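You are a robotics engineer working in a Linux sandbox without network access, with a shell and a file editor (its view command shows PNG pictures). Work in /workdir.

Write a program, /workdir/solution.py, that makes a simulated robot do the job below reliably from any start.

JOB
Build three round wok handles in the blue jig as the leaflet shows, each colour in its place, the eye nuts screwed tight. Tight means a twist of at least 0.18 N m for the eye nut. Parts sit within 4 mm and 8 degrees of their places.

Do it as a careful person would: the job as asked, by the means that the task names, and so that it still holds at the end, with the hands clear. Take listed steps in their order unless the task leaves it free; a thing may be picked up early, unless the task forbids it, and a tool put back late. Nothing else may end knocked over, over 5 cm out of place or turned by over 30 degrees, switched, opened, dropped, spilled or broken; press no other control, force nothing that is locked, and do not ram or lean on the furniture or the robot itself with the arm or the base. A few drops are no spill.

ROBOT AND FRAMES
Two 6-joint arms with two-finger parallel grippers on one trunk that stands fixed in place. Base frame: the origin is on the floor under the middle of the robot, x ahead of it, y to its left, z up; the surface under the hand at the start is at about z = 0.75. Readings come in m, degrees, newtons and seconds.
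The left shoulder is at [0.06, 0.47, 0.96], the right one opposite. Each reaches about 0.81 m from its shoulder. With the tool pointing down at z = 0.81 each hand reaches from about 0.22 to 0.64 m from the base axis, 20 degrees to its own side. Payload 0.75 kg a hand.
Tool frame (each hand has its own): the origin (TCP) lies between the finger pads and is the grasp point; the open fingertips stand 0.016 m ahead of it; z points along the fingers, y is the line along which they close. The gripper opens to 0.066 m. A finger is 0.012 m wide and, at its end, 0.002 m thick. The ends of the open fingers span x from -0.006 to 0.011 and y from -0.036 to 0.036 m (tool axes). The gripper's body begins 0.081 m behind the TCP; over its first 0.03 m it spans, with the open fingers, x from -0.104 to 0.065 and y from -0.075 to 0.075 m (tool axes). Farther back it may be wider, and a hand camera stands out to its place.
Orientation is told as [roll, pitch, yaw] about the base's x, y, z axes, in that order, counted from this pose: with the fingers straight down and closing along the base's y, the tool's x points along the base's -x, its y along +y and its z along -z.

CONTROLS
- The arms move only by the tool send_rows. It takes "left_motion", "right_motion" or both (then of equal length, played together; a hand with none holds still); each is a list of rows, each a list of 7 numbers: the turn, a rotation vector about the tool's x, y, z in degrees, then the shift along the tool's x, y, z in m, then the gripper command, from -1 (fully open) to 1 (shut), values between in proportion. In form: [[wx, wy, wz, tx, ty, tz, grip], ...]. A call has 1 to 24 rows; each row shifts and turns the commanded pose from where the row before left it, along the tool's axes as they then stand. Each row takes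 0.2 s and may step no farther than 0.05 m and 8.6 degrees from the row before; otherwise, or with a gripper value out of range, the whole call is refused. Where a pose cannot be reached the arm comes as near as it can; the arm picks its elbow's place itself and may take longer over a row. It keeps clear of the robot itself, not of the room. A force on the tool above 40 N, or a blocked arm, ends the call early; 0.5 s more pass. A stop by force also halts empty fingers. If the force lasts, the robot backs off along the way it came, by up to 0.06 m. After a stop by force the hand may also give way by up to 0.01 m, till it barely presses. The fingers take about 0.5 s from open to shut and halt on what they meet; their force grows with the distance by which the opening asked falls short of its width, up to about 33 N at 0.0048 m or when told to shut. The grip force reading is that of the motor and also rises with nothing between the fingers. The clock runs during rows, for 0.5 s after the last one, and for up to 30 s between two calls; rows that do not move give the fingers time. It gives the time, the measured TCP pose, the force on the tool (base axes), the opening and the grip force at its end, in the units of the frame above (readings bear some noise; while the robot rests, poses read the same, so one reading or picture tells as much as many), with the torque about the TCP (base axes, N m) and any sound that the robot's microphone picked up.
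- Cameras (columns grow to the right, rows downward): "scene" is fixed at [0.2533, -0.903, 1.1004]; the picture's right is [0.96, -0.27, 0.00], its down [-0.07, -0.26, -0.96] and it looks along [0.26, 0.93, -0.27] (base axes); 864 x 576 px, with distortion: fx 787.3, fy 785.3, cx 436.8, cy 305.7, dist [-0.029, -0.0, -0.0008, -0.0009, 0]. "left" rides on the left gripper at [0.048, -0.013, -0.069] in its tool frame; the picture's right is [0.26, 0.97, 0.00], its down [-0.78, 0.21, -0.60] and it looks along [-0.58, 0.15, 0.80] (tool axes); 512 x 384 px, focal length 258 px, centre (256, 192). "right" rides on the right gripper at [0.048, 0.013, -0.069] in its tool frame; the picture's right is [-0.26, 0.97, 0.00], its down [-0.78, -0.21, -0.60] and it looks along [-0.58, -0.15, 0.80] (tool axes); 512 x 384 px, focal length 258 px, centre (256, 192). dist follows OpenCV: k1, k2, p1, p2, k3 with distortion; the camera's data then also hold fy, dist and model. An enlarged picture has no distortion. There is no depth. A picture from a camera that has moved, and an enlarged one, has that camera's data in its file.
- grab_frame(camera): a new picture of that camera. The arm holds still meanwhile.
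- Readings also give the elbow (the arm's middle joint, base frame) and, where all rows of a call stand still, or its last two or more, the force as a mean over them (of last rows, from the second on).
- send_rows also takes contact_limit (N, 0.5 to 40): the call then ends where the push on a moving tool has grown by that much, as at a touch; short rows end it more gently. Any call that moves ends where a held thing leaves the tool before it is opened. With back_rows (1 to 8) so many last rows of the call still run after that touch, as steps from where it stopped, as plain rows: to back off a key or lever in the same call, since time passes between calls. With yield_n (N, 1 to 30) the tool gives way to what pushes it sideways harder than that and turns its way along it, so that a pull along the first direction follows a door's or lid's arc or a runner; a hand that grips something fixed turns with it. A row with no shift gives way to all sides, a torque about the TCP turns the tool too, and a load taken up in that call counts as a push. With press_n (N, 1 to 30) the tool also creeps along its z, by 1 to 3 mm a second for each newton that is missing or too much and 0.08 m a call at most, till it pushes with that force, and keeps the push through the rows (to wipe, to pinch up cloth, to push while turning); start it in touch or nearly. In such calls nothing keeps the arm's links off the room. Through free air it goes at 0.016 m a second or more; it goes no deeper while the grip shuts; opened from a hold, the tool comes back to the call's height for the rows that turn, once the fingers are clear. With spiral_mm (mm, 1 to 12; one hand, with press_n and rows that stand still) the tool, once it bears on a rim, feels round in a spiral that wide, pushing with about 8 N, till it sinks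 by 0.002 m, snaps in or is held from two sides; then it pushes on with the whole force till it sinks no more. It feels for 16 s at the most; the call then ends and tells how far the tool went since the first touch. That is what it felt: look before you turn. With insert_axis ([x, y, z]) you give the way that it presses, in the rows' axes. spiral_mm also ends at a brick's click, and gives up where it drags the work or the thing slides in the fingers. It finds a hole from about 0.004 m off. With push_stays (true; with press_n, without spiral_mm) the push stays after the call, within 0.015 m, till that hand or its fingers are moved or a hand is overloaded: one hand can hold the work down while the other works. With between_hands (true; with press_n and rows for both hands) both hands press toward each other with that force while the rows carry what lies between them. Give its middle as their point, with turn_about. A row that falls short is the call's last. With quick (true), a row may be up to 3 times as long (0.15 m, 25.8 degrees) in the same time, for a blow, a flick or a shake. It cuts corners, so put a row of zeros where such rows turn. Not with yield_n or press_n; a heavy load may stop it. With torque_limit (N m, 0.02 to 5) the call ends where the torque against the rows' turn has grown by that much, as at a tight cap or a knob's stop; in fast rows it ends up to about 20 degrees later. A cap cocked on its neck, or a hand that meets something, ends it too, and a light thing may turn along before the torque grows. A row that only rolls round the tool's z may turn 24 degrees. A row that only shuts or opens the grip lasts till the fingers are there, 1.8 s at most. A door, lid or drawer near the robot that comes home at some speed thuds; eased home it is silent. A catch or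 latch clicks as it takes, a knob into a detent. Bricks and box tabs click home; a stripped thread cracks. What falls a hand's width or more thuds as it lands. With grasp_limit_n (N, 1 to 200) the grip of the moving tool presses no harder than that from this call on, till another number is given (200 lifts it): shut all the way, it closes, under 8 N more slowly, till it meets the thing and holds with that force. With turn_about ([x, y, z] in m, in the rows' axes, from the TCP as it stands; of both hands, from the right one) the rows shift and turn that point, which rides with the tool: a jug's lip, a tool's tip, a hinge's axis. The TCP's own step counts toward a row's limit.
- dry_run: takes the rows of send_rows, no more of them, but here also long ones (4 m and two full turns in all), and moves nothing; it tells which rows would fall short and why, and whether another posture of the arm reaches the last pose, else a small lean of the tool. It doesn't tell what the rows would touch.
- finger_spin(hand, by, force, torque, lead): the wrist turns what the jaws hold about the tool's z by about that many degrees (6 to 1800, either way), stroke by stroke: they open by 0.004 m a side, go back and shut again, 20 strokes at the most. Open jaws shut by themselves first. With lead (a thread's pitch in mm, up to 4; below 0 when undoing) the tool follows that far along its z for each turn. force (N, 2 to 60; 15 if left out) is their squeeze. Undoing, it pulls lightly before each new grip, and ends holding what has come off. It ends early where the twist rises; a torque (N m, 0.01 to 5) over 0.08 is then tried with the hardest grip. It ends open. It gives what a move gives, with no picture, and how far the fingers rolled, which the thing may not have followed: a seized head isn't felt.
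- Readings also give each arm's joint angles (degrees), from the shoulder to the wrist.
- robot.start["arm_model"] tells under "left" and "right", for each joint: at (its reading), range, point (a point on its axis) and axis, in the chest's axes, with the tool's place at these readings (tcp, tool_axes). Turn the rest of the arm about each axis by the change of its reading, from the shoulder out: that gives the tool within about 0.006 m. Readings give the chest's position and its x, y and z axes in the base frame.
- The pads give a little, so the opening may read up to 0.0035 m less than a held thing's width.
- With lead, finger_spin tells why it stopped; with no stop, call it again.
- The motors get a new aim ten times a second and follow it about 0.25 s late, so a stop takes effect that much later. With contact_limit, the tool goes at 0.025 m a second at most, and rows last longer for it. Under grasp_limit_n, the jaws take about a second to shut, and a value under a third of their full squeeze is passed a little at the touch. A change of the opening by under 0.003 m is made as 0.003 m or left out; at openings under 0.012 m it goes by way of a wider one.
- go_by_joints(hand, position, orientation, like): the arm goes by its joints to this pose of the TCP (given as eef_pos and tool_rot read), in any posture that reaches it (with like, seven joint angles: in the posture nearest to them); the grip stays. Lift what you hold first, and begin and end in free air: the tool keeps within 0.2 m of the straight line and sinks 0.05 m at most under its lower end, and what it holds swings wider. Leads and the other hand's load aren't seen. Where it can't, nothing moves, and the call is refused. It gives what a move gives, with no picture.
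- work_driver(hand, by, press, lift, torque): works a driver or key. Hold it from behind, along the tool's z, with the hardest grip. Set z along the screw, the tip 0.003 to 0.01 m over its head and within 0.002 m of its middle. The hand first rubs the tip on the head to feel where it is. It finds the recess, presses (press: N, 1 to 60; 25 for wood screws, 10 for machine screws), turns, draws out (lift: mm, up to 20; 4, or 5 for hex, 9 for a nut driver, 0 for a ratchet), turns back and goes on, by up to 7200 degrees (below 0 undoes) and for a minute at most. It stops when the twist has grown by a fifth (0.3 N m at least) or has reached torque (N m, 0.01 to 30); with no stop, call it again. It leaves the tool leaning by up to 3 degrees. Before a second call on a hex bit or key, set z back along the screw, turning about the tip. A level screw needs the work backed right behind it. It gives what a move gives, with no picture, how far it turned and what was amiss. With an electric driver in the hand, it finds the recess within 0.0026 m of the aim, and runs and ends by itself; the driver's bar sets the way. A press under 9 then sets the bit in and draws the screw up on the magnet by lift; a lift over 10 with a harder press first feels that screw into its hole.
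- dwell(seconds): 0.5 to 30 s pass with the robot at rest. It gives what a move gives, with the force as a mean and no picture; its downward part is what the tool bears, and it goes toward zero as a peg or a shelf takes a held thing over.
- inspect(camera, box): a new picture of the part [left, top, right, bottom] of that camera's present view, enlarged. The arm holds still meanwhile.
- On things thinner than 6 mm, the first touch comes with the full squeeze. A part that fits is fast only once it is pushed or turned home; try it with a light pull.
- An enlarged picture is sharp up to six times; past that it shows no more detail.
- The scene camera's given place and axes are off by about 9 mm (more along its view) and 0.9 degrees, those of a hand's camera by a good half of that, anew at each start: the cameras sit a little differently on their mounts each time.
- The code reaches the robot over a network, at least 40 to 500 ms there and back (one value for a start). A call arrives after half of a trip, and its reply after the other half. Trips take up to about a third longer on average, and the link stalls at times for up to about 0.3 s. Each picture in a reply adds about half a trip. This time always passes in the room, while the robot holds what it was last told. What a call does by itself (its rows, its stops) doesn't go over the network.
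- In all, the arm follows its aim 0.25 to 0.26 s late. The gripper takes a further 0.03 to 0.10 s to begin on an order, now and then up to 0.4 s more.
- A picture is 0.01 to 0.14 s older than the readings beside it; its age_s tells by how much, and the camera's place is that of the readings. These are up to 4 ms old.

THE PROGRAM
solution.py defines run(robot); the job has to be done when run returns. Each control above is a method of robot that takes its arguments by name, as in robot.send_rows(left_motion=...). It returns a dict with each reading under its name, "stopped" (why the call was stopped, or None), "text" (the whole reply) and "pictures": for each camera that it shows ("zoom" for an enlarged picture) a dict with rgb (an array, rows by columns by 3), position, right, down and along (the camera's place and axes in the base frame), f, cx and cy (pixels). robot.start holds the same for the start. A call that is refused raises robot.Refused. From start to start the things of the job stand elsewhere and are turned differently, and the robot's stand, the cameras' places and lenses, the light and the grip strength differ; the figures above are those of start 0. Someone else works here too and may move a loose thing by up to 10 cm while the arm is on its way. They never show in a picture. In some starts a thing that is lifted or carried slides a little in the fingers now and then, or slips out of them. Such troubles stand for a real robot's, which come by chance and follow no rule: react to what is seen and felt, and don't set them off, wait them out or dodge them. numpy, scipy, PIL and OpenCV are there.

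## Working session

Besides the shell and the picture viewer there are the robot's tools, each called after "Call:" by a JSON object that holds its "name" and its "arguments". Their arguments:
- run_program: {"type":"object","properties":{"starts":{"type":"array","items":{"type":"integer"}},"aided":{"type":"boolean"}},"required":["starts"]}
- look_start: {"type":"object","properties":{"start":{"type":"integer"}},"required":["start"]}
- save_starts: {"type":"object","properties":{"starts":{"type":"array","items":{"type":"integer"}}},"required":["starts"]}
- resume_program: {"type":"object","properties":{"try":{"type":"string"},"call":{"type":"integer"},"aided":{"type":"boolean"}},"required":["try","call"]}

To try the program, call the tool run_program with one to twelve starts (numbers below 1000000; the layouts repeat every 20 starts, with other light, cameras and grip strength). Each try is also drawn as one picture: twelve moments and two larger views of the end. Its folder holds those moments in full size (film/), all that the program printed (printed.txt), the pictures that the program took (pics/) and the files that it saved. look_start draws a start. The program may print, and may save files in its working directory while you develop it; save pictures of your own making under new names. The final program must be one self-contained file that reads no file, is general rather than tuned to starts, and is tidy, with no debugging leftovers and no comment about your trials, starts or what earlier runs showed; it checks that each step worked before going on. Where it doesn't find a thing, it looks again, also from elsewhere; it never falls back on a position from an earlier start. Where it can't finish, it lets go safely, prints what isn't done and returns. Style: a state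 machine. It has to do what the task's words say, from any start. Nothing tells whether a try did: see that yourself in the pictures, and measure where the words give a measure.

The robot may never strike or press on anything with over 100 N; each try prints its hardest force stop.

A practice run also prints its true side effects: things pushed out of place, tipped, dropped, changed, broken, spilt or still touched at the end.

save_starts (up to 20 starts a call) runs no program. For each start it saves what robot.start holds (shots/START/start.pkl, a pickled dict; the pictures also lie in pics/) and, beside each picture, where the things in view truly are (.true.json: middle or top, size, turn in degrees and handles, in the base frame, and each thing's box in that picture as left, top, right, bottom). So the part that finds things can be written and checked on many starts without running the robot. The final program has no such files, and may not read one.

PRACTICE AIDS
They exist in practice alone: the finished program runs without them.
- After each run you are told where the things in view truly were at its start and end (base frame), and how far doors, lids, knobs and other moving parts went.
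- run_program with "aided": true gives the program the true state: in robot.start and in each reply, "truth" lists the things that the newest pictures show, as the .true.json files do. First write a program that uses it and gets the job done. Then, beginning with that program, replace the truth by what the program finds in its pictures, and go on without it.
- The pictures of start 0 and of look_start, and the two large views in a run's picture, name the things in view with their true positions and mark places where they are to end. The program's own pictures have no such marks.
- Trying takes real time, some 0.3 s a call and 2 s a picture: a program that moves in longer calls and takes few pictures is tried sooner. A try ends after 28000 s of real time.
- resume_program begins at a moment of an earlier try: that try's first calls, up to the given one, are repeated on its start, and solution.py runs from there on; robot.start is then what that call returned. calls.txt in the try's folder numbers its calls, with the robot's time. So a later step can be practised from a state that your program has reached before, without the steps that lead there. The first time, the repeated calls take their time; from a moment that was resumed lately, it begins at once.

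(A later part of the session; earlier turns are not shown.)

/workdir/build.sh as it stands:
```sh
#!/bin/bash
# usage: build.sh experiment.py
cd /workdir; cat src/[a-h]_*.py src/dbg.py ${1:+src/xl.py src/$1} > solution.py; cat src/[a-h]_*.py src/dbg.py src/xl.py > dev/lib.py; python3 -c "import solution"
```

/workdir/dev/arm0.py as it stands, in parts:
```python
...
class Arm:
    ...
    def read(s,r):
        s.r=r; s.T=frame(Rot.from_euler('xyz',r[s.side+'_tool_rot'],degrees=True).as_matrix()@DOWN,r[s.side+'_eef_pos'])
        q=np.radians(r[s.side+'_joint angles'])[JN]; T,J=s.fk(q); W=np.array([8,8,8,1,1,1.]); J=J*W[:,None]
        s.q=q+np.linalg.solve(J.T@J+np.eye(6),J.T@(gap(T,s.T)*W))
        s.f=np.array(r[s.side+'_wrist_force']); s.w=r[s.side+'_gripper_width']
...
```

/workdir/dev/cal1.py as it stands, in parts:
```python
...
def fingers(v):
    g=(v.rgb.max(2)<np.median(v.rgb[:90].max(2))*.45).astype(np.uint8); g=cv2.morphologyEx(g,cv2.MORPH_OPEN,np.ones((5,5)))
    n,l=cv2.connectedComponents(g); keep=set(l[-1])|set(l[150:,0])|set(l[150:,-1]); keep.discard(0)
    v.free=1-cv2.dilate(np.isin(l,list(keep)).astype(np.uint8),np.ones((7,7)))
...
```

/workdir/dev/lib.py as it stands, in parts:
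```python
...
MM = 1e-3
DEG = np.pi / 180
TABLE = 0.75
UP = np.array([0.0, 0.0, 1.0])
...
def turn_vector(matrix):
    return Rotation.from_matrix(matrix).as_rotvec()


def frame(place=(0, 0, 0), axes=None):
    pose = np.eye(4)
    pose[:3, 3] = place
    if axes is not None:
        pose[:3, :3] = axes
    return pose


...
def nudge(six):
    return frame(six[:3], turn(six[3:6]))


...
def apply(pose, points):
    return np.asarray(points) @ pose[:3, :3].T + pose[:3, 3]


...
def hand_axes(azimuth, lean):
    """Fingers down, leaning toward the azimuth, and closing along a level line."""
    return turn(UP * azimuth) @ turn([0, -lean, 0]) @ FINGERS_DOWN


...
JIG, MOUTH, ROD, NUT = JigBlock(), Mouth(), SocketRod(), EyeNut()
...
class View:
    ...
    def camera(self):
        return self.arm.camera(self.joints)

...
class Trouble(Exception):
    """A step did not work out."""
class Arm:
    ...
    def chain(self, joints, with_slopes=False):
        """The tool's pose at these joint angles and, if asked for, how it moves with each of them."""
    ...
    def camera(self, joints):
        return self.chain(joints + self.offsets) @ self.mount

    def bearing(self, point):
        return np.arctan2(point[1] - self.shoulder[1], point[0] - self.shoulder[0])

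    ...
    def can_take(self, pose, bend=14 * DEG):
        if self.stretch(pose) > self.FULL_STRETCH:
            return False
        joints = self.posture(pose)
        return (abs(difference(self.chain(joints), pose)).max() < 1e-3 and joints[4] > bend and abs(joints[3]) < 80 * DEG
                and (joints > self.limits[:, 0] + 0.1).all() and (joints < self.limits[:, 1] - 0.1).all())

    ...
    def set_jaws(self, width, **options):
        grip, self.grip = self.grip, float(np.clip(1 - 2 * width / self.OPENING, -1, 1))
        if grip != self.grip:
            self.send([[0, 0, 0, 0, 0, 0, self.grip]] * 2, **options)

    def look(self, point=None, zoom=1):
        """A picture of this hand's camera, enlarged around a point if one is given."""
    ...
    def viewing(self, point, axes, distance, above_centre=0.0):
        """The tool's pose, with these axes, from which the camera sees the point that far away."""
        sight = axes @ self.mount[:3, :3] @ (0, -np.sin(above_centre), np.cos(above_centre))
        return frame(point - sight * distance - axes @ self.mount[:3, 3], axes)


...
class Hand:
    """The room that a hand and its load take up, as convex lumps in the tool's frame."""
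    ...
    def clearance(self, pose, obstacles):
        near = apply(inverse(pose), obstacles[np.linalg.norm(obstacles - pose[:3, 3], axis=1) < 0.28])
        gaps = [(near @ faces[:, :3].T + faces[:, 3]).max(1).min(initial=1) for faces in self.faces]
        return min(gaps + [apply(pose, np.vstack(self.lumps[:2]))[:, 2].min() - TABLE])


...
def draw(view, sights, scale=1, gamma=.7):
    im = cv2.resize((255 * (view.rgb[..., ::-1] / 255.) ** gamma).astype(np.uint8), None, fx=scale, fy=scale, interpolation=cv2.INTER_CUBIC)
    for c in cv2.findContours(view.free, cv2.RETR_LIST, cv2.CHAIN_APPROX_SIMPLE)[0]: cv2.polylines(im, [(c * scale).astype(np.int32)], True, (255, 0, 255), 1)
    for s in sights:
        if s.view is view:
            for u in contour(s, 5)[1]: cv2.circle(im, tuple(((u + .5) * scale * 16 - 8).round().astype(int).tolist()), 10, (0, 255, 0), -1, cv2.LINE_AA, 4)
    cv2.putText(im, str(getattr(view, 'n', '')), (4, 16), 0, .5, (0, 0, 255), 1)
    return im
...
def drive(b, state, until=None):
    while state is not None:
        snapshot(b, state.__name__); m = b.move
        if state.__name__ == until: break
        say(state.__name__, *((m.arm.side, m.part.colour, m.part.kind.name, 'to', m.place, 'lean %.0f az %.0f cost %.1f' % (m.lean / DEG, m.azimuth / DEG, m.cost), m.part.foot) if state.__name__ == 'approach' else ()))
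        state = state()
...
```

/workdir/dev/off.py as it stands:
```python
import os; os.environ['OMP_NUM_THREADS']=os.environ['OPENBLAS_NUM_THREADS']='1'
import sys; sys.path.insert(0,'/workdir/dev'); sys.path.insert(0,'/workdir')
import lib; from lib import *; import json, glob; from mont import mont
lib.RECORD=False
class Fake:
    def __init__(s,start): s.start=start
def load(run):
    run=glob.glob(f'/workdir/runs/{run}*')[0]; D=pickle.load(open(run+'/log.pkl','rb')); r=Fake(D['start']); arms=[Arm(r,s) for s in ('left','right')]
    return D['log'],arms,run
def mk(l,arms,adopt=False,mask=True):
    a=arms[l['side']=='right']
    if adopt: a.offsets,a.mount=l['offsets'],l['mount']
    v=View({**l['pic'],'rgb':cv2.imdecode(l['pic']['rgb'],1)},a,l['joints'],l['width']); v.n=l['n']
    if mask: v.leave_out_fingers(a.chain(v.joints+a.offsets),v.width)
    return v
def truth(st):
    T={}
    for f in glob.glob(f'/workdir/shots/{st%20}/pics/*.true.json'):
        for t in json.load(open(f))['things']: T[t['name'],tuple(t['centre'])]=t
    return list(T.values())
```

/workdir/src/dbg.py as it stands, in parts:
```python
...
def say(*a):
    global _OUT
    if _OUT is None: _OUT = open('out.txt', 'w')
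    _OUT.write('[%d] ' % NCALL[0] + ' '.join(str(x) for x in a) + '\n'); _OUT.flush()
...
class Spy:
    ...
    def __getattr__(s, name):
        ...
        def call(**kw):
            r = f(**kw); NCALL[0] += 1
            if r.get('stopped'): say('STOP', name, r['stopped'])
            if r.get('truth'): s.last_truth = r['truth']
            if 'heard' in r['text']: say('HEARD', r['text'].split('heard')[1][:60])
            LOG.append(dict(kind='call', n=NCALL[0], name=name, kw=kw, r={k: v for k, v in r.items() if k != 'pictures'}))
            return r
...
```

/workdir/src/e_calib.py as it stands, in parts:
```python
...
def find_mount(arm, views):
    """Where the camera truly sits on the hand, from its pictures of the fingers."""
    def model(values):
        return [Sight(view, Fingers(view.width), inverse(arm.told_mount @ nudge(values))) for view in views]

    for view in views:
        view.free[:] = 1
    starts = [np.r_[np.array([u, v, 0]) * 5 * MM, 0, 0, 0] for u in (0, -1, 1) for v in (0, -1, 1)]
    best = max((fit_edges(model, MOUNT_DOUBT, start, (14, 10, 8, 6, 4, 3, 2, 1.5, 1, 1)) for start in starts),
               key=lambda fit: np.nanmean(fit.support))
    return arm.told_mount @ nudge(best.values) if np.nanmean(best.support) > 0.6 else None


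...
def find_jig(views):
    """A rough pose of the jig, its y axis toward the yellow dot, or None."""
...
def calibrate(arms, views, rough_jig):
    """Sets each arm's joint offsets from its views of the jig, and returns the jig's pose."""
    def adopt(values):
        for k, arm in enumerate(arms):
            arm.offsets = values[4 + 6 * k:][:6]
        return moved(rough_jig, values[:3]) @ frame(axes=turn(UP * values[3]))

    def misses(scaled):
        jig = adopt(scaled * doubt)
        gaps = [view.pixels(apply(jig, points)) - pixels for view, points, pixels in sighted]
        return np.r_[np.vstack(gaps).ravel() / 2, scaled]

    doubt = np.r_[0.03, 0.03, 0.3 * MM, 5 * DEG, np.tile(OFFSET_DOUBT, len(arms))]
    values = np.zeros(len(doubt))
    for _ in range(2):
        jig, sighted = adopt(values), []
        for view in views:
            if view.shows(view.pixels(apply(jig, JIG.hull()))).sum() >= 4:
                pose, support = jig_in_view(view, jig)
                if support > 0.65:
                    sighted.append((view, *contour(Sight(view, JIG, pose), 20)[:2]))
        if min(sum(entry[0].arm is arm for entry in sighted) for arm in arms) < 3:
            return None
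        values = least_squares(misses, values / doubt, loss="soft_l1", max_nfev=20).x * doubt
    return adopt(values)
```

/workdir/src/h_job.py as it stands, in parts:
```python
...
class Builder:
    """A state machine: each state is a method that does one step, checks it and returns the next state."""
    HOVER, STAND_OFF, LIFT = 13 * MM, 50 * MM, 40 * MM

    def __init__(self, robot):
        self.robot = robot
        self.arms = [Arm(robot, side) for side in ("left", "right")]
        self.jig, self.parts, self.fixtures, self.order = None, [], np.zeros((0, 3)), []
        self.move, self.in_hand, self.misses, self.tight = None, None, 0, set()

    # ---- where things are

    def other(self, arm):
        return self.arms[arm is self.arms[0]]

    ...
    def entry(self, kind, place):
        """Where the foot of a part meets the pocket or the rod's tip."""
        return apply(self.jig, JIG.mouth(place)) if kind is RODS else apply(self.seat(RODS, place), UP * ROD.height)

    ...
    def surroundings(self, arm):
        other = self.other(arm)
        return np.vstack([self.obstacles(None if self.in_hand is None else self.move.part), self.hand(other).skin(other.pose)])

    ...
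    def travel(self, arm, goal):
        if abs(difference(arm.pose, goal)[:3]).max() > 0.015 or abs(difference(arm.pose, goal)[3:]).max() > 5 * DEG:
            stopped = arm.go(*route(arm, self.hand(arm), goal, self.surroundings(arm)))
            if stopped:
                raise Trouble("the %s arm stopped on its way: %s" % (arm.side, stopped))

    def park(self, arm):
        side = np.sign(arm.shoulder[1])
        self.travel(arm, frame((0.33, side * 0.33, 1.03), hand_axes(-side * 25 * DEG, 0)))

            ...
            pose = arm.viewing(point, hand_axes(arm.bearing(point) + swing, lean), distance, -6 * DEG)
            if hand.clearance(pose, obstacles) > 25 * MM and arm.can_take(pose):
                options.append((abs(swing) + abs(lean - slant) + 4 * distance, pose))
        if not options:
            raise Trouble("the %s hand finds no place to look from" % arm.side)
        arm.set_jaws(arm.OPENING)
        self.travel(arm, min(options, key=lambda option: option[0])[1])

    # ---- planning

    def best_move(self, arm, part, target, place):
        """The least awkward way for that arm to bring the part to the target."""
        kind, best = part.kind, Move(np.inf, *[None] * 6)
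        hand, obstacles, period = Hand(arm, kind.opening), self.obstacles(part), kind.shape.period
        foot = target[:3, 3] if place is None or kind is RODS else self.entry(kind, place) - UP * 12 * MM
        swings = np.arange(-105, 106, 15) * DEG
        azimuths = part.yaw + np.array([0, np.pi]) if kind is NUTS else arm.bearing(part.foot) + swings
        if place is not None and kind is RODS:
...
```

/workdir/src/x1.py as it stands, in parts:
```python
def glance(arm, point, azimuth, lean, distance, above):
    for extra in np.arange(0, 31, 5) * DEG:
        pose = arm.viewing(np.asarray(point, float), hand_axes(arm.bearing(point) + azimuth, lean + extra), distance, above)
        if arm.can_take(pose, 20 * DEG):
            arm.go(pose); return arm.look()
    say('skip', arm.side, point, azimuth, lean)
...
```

```bash
cd /workdir && cat mont.py && cat > dev/t14.py <<'E'
from off import *
log,arms,run=load('007_start3')
P=[l for l in log if l['kind']=='pic']; print(len(P))
ims=[]
for l in P:
    v=mk(l,arms); print(l['n'],l['side'],v.arm.chain(v.joints)[:3,3],v.camera()[:3,3],v.focal)
    if v.focal<300: cv2.imwrite('/tmp/s_%03d.jpg'%l['n'],draw(v,[]))
import collections
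for st in range(20):
    T=truth(st); print(st,len(T),dict(collections.Counter(t['name'].split()[-2]+t['name'].split()[-1] for t in T)))
E
cd dev && rm -f /tmp/s_*.jpg && python3 t14.py && cd .. && python3 mont.py v/a.png 4 480 $(ls /tmp/s_*.jpg | sed -n '3,8p;11,16p')
```

```text
import sys, cv2, numpy as np
def mont(paths, out, cols=2, w=None, label=True):
    ims=[cv2.imread(p) if isinstance(p,str) else p for p in paths]
    if w: ims=[cv2.resize(i,(w,int(i.shape[0]*w/i.shape[1])),interpolation=cv2.INTER_AREA if i.shape[1]>w else cv2.INTER_CUBIC) for i in ims]
    H=max(i.shape[0] for i in ims); W=max(i.shape[1] for i in ims)
    rows=(len(ims)+cols-1)//cols
    M=np.zeros((rows*H,cols*W,3),np.uint8)
    for k,i in enumerate(ims):
        i=i.copy()
        if label and isinstance(paths[k],str): cv2.putText(i,paths[k].split('/')[-1][:-4],(4,14),0,0.5,(0,255,255),1)
        M[(k//cols)*H:(k//cols)*H+i.shape[0],(k%cols)*W:(k%cols)*W+i.shape[1]]=i
    cv2.imwrite(out,M)
if __name__=='__main__':
    mont(sys.argv[4:],sys.argv[1],int(sys.argv[2]),int(sys.argv[3]) or None)
31
5 left [0.45 0.27 1.02] [0.42 0.27 1.09] 258.4
6 left [0.45 0.27 1.02] [0.42 0.27 1.09] 516.8
8 left [0.45 0.27 1.02] [0.42 0.27 1.09] 258.4
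9 left [0.45 0.27 1.02] [0.42 0.27 1.09] 516.8
11 left [0.55 0.3  1.  ] [0.5  0.28 1.07] 258.4
13 left [0.39 0.33 1.01] [0.35 0.34 1.09] 258.4
15 left [0.39 0.13 1.01] [0.35 0.13 1.09] 258.4
17 left [0.54 0.19 0.99] [0.5  0.22 1.06] 258.4
19 left [0.46 0.02 0.95] [0.39 0.04 1.  ] 258.4
21 left [0.38 0.05 1.  ] [0.35 0.09 1.06] 258.4
25 right [ 0.45 -0.27  1.02] [ 0.42 -0.28  1.1 ] 258.4
26 right [ 0.45 -0.27  1.02] [ 0.42 -0.28  1.1 ] 516.8
28 right [ 0.45 -0.27  1.02] [ 0.42 -0.28  1.1 ] 258.4
29 right [ 0.45 -0.27  1.02] [ 0.42 -0.28  1.1 ] 516.8
31 right [ 0.57 -0.41  1.01] [ 0.54 -0.38  1.08] 258.4
33 right [ 0.38 -0.44  1.02] [ 0.34 -0.44  1.1 ] 258.4
35 right [ 0.39 -0.25  1.02] [ 0.35 -0.23  1.09] 258.4
37 right [ 0.55 -0.29  1.01] [ 0.5  -0.31  1.08] 258.4
39 right [ 0.48 -0.11  0.99] [ 0.42 -0.11  1.05] 258.4
41 right [ 0.39 -0.1   1.02] [ 0.37 -0.13  1.09] 258.4
44 left [0.46 0.   0.92] [0.4  0.04 0.97] 258.4
46 left [ 0.38 -0.05  0.91] [ 0.31 -0.07  0.95] 258.4
48 left [0.51 0.06 0.92] [0.51 0.14 0.96] 258.4
50 left [0.43 0.03 0.91] [0.38 0.08 0.96] 258.4
53 right [ 0.46 -0.07  0.94] [ 0.41 -0.1   1.01] 258.4
55 right [ 0.5  -0.13  0.94] [ 0.49 -0.2   0.99] 258.4
57 right [ 0.5  -0.11  0.95] [ 0.49 -0.17  1.01] 258.4
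59 right [ 0.47 -0.07  0.95] [ 0.42 -0.09  1.01] 258.4
61 right [ 0.44 -0.03  0.93] [ 0.38 -0.01  0.99] 258.4
63 right [ 0.42 -0.03  0.94] [ 0.36 -0.01  1.  ] 258.4
65 right [ 0.42 -0.12  0.93] [ 0.36 -0.16  0.97] 258.4
0 16 {'socketrod': 3, 'flameguard': 3, 'longgrip': 3, 'gripband': 3, 'gripend': 3, 'eyenut': 1}
1 16 {'socketrod': 3, 'flameguard': 3, 'longgrip': 3, 'gripband': 3, 'gripend': 3, 'eyenut': 1}
2 16 {'socketrod': 3, 'flameguard': 3, 'longgrip': 3, 'gripband': 3, 'gripend': 3, 'eyenut': 1}
3 16 {'socketrod': 3, 'flameguard': 3, 'longgrip': 3, 'gripband': 3, 'gripend': 3, 'eyenut': 1}
4 16 {'socketrod': 3, 'flameguard': 3, 'longgrip': 3, 'gripband': 3, 'gripend': 3, 'eyenut': 1}
5 16 {'socketrod': 3, 'flameguard': 3, 'longgrip': 3, 'gripband': 3, 'gripend': 3, 'eyenut': 1}
6 16 {'socketrod': 3, 'flameguard': 3, 'longgrip': 3, 'gripband': 3, 'gripend': 3, 'eyenut': 1}
7 16 {'socketrod': 3, 'flameguard': 3, 'longgrip': 3, 'gripband': 3, 'gripend': 3, 'eyenut': 1}
8 16 {'socketrod': 3, 'flameguard': 3, 'longgrip': 3, 'gripband': 3, 'gripend': 3, 'eyenut': 1}
9 16 {'socketrod': 3, 'flameguard': 3, 'longgrip': 3, 'gripband': 3, 'gripend': 3, 'eyenut': 1}
10 16 {'socketrod': 3, 'flameguard': 3, 'longgrip': 3, 'gripband': 3, 'gripend': 3, 'eyenut': 1}
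11 16 {'socketrod': 3, 'flameguard': 3, 'longgrip': 3, 'gripband': 3, 'gripend': 3, 'eyenut': 1}
12 16 {'socketrod': 3, 'flameguard': 3, 'longgrip': 3, 'gripband': 3, 'gripend': 3, 'eyenut': 1}
13 16 {'socketrod': 3, 'flameguard': 3, 'longgrip': 3, 'gripband': 3, 'gripend': 3, 'eyenut': 1}
14 16 {'socketrod': 3, 'flameguard': 3, 'longgrip': 3, 'gripband': 3, 'gripend': 3, 'eyenut': 1}
15 16 {'socketrod': 3, 'flameguard': 3, 'longgrip': 3, 'gripband': 3, 'gripend': 3, 'eyenut': 1}
16 16 {'socketrod': 3, 'flameguard': 3, 'longgrip': 3, 'gripband': 3, 'gripend': 3, 'eyenut': 1}
17 16 {'socketrod': 3, 'flameguard': 3, 'longgrip': 3, 'gripband': 3, 'gripend': 3, 'eyenut': 1}
18 16 {'socketrod': 3, 'flameguard': 3, 'longgrip': 3, 'gripband': 3, 'gripend': 3, 'eyenut': 1}
19 16 {'socketrod': 3, 'flameguard': 3, 'longgrip': 3, 'gripband': 3, 'gripend': 3, 'eyenut': 1}
```

View /workdir/v/a.png

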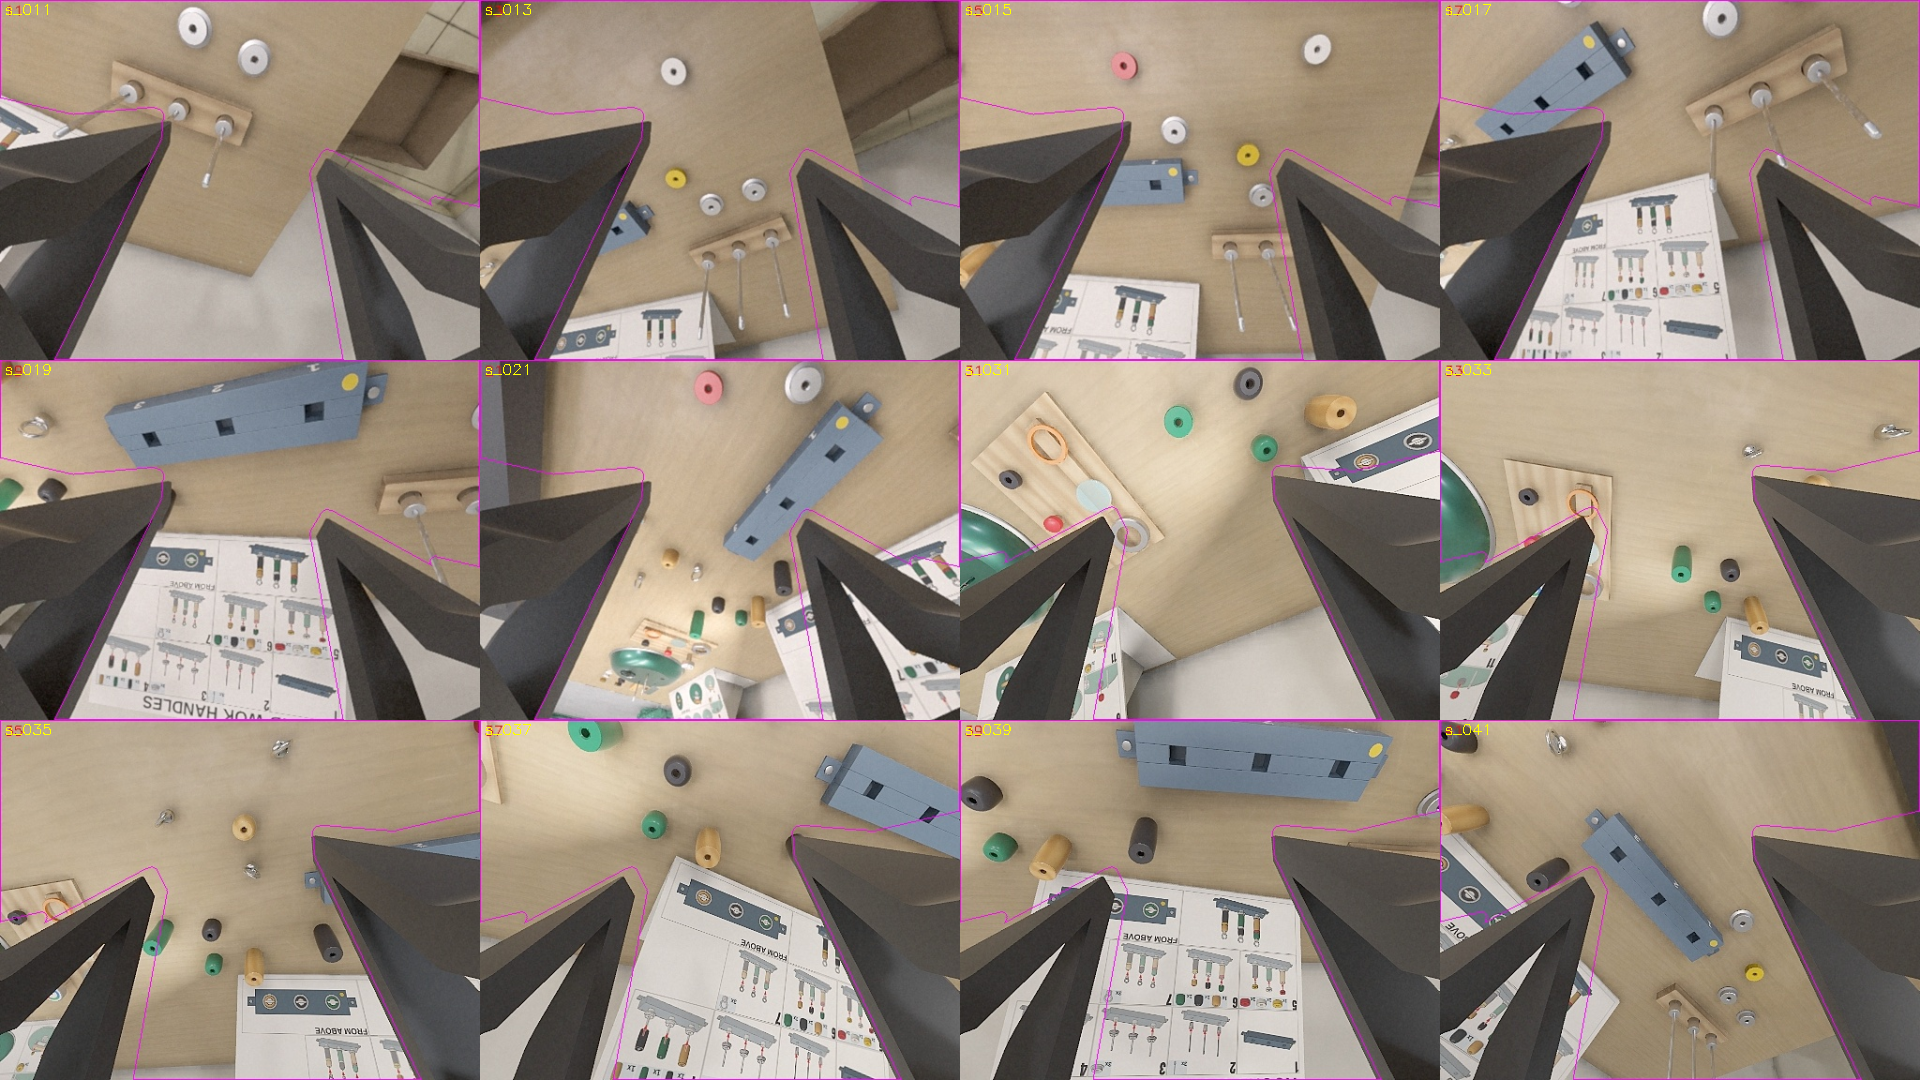

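```bash
cd /workdir && python3 - <<'E'
s=open('src/h_job.py').read()
s=s.replace('''        self.move, self.in_hand, self.misses, self.tight = None, None, 0, set()
''','''        self.move, self.in_hand, self.misses, self.tight = None, None, 0, set()
        self.views, self.rounds = [], 0
''')
s=s.replace('''    # ---- planning
''','''    def glance(self, arm, point, swing, lean, distance):
        """Adds a picture of the point from high above, taken from the free pose that is nearest to the one asked for."""
        hand, obstacles = Hand(arm, arm.OPENING), self.surroundings(arm)
        changes = product(np.arange(0, 0.16, 0.03), np.arange(0, 31, 5) * DEG)
        for farther, extra in sorted(changes, key=lambda change: 4 * change[0] + change[1]):
            pose = arm.viewing(point, hand_axes(arm.bearing(point) + swing, lean + extra), distance + farther, 16 * DEG)
            if pose[2, 3] > self.HEADROOM and hand.clearance(pose, obstacles) > 25 * MM and arm.can_take(pose, 20 * DEG):
                self.travel(arm, pose)
                self.views.append(arm.look())
                return

    def look_around(self):
        """Adds pictures of the whole bench, from other angles in each round."""
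        for arm in self.arms:
            self.park(self.other(arm))
            arm.set_jaws(arm.OPENING)
            for k, (x, y) in enumerate(((0.38, 0.38), (0.52, 0.38), (0.68, 0.36), (0.68, 0.2), (0.52, 0.2), (0.38, 0.2), (0.38, 0.03), (0.62, 0.03))):
                swing = (-1) ** (k + self.rounds) * (15 + 7 * self.rounds % 20) * DEG
                self.glance(arm, np.array([x, np.sign(arm.shoulder[1]) * y - 0.06, TABLE]), swing, -10 * DEG, 0.33)
        self.rounds += 1

    # ---- getting to know the bench

    def study_fingers(self):
        for arm in self.arms:
            self.park(arm)
        for arm in self.arms:
            side = np.sign(arm.shoulder[1])
            for x, y in ((0.45, 0.27), (0.38, 0.2), (0.5, 0.35)):
                self.travel(arm, frame((x, side * y, 1.02), hand_axes(-side * 30 * DEG, -10 * DEG)))
                views = []
                for width in (0.024, arm.OPENING):
                    arm.set_jaws(width)
                    views += [arm.look(), arm.look(apply(arm.pose, (3 * MM, 0, 8 * MM)), 2)]
                if find_mount(arm, views):
                    break
            else:
                raise Trouble("the %s camera does not make out the fingers" % arm.side)
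        return self.survey

    def survey(self):
        self.look_around()
        jig = find_jig(self.views)
        if jig is None:
            raise Trouble("the jig is not in sight")
        for arm in self.arms[::-1]:
            self.park(self.other(arm))
            for swing, lean in ((0, 0), (50, 15), (80, 0), (50, -20), (0, -22), (-50, -20), (-80, 0), (-50, 15), (0, 25)):
                self.glance(arm, apply(jig, UP * JIG.height), swing * DEG, lean * DEG, 0.25)
        self.jig = calibrate(self.arms, self.views, jig)
        if self.jig is None:
            raise Trouble("the jig cannot be measured")
        return self.take_stock

    def take_stock(self):
        return None

    # ---- planning
''')
s=s.replace("HOVER, STAND_OFF, LIFT = 13 * MM, 50 * MM, 40 * MM","HOVER, STAND_OFF, LIFT, HEADROOM = 13 * MM, 50 * MM, 40 * MM, 0.95")
open('src/h_job.py','w').write(s)
s=open('src/e_calib.py').read()
s=s.replace('''    """Where the camera truly sits on the hand, from its pictures of the fingers."""''','''    """Sets where the camera truly sits on the hand from its pictures of the fingers, and tells whether that worked."""''')
s=s.replace('''    return arm.told_mount @ nudge(best.values) if np.nanmean(best.support) > 0.6 else None
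''','''    arm.mount = arm.told_mount @ nudge(best.values)
    say('  mount', best.values[:3] * 1e3, best.values[3:] / DEG, best.support)
    return np.nanmean(best.support) > 0.6
''')
s=s.replace('''        values = least_squares(misses, values / doubt, loss="soft_l1", max_nfev=20).x * doubt
''','''        values = least_squares(misses, values / doubt, loss="soft_l1", max_nfev=20).x * doubt
        say('  calib', [sum(entry[0].arm is arm for entry in sighted) for arm in arms], values[:3] * 1e3, values[3:] / DEG, 'rms', np.sqrt(np.mean(misses(values / doubt) ** 2)) * 2)
''')
open('src/e_calib.py','w').write(s)
s=open('src/dbg.py').read()
s=s.replace("if r.get('truth'): s.last_truth = r['truth']","if r.get('truth'): s.last_truth = r['truth']")
open('src/dbg.py','w').write(s)
E
cat > src/x9.py <<'E'
def run2(robot):
    b = Builder(robot); drive(b, b.study_fingers, 'take_stock'); say('jig', b.jig[:3, 3] * 1e3, turn_vector(b.jig[:3, :3]) / DEG, b.arms[0].reply['clock'], time.process_time())
E
./build.sh x9.py
```

```text
(no output)
```

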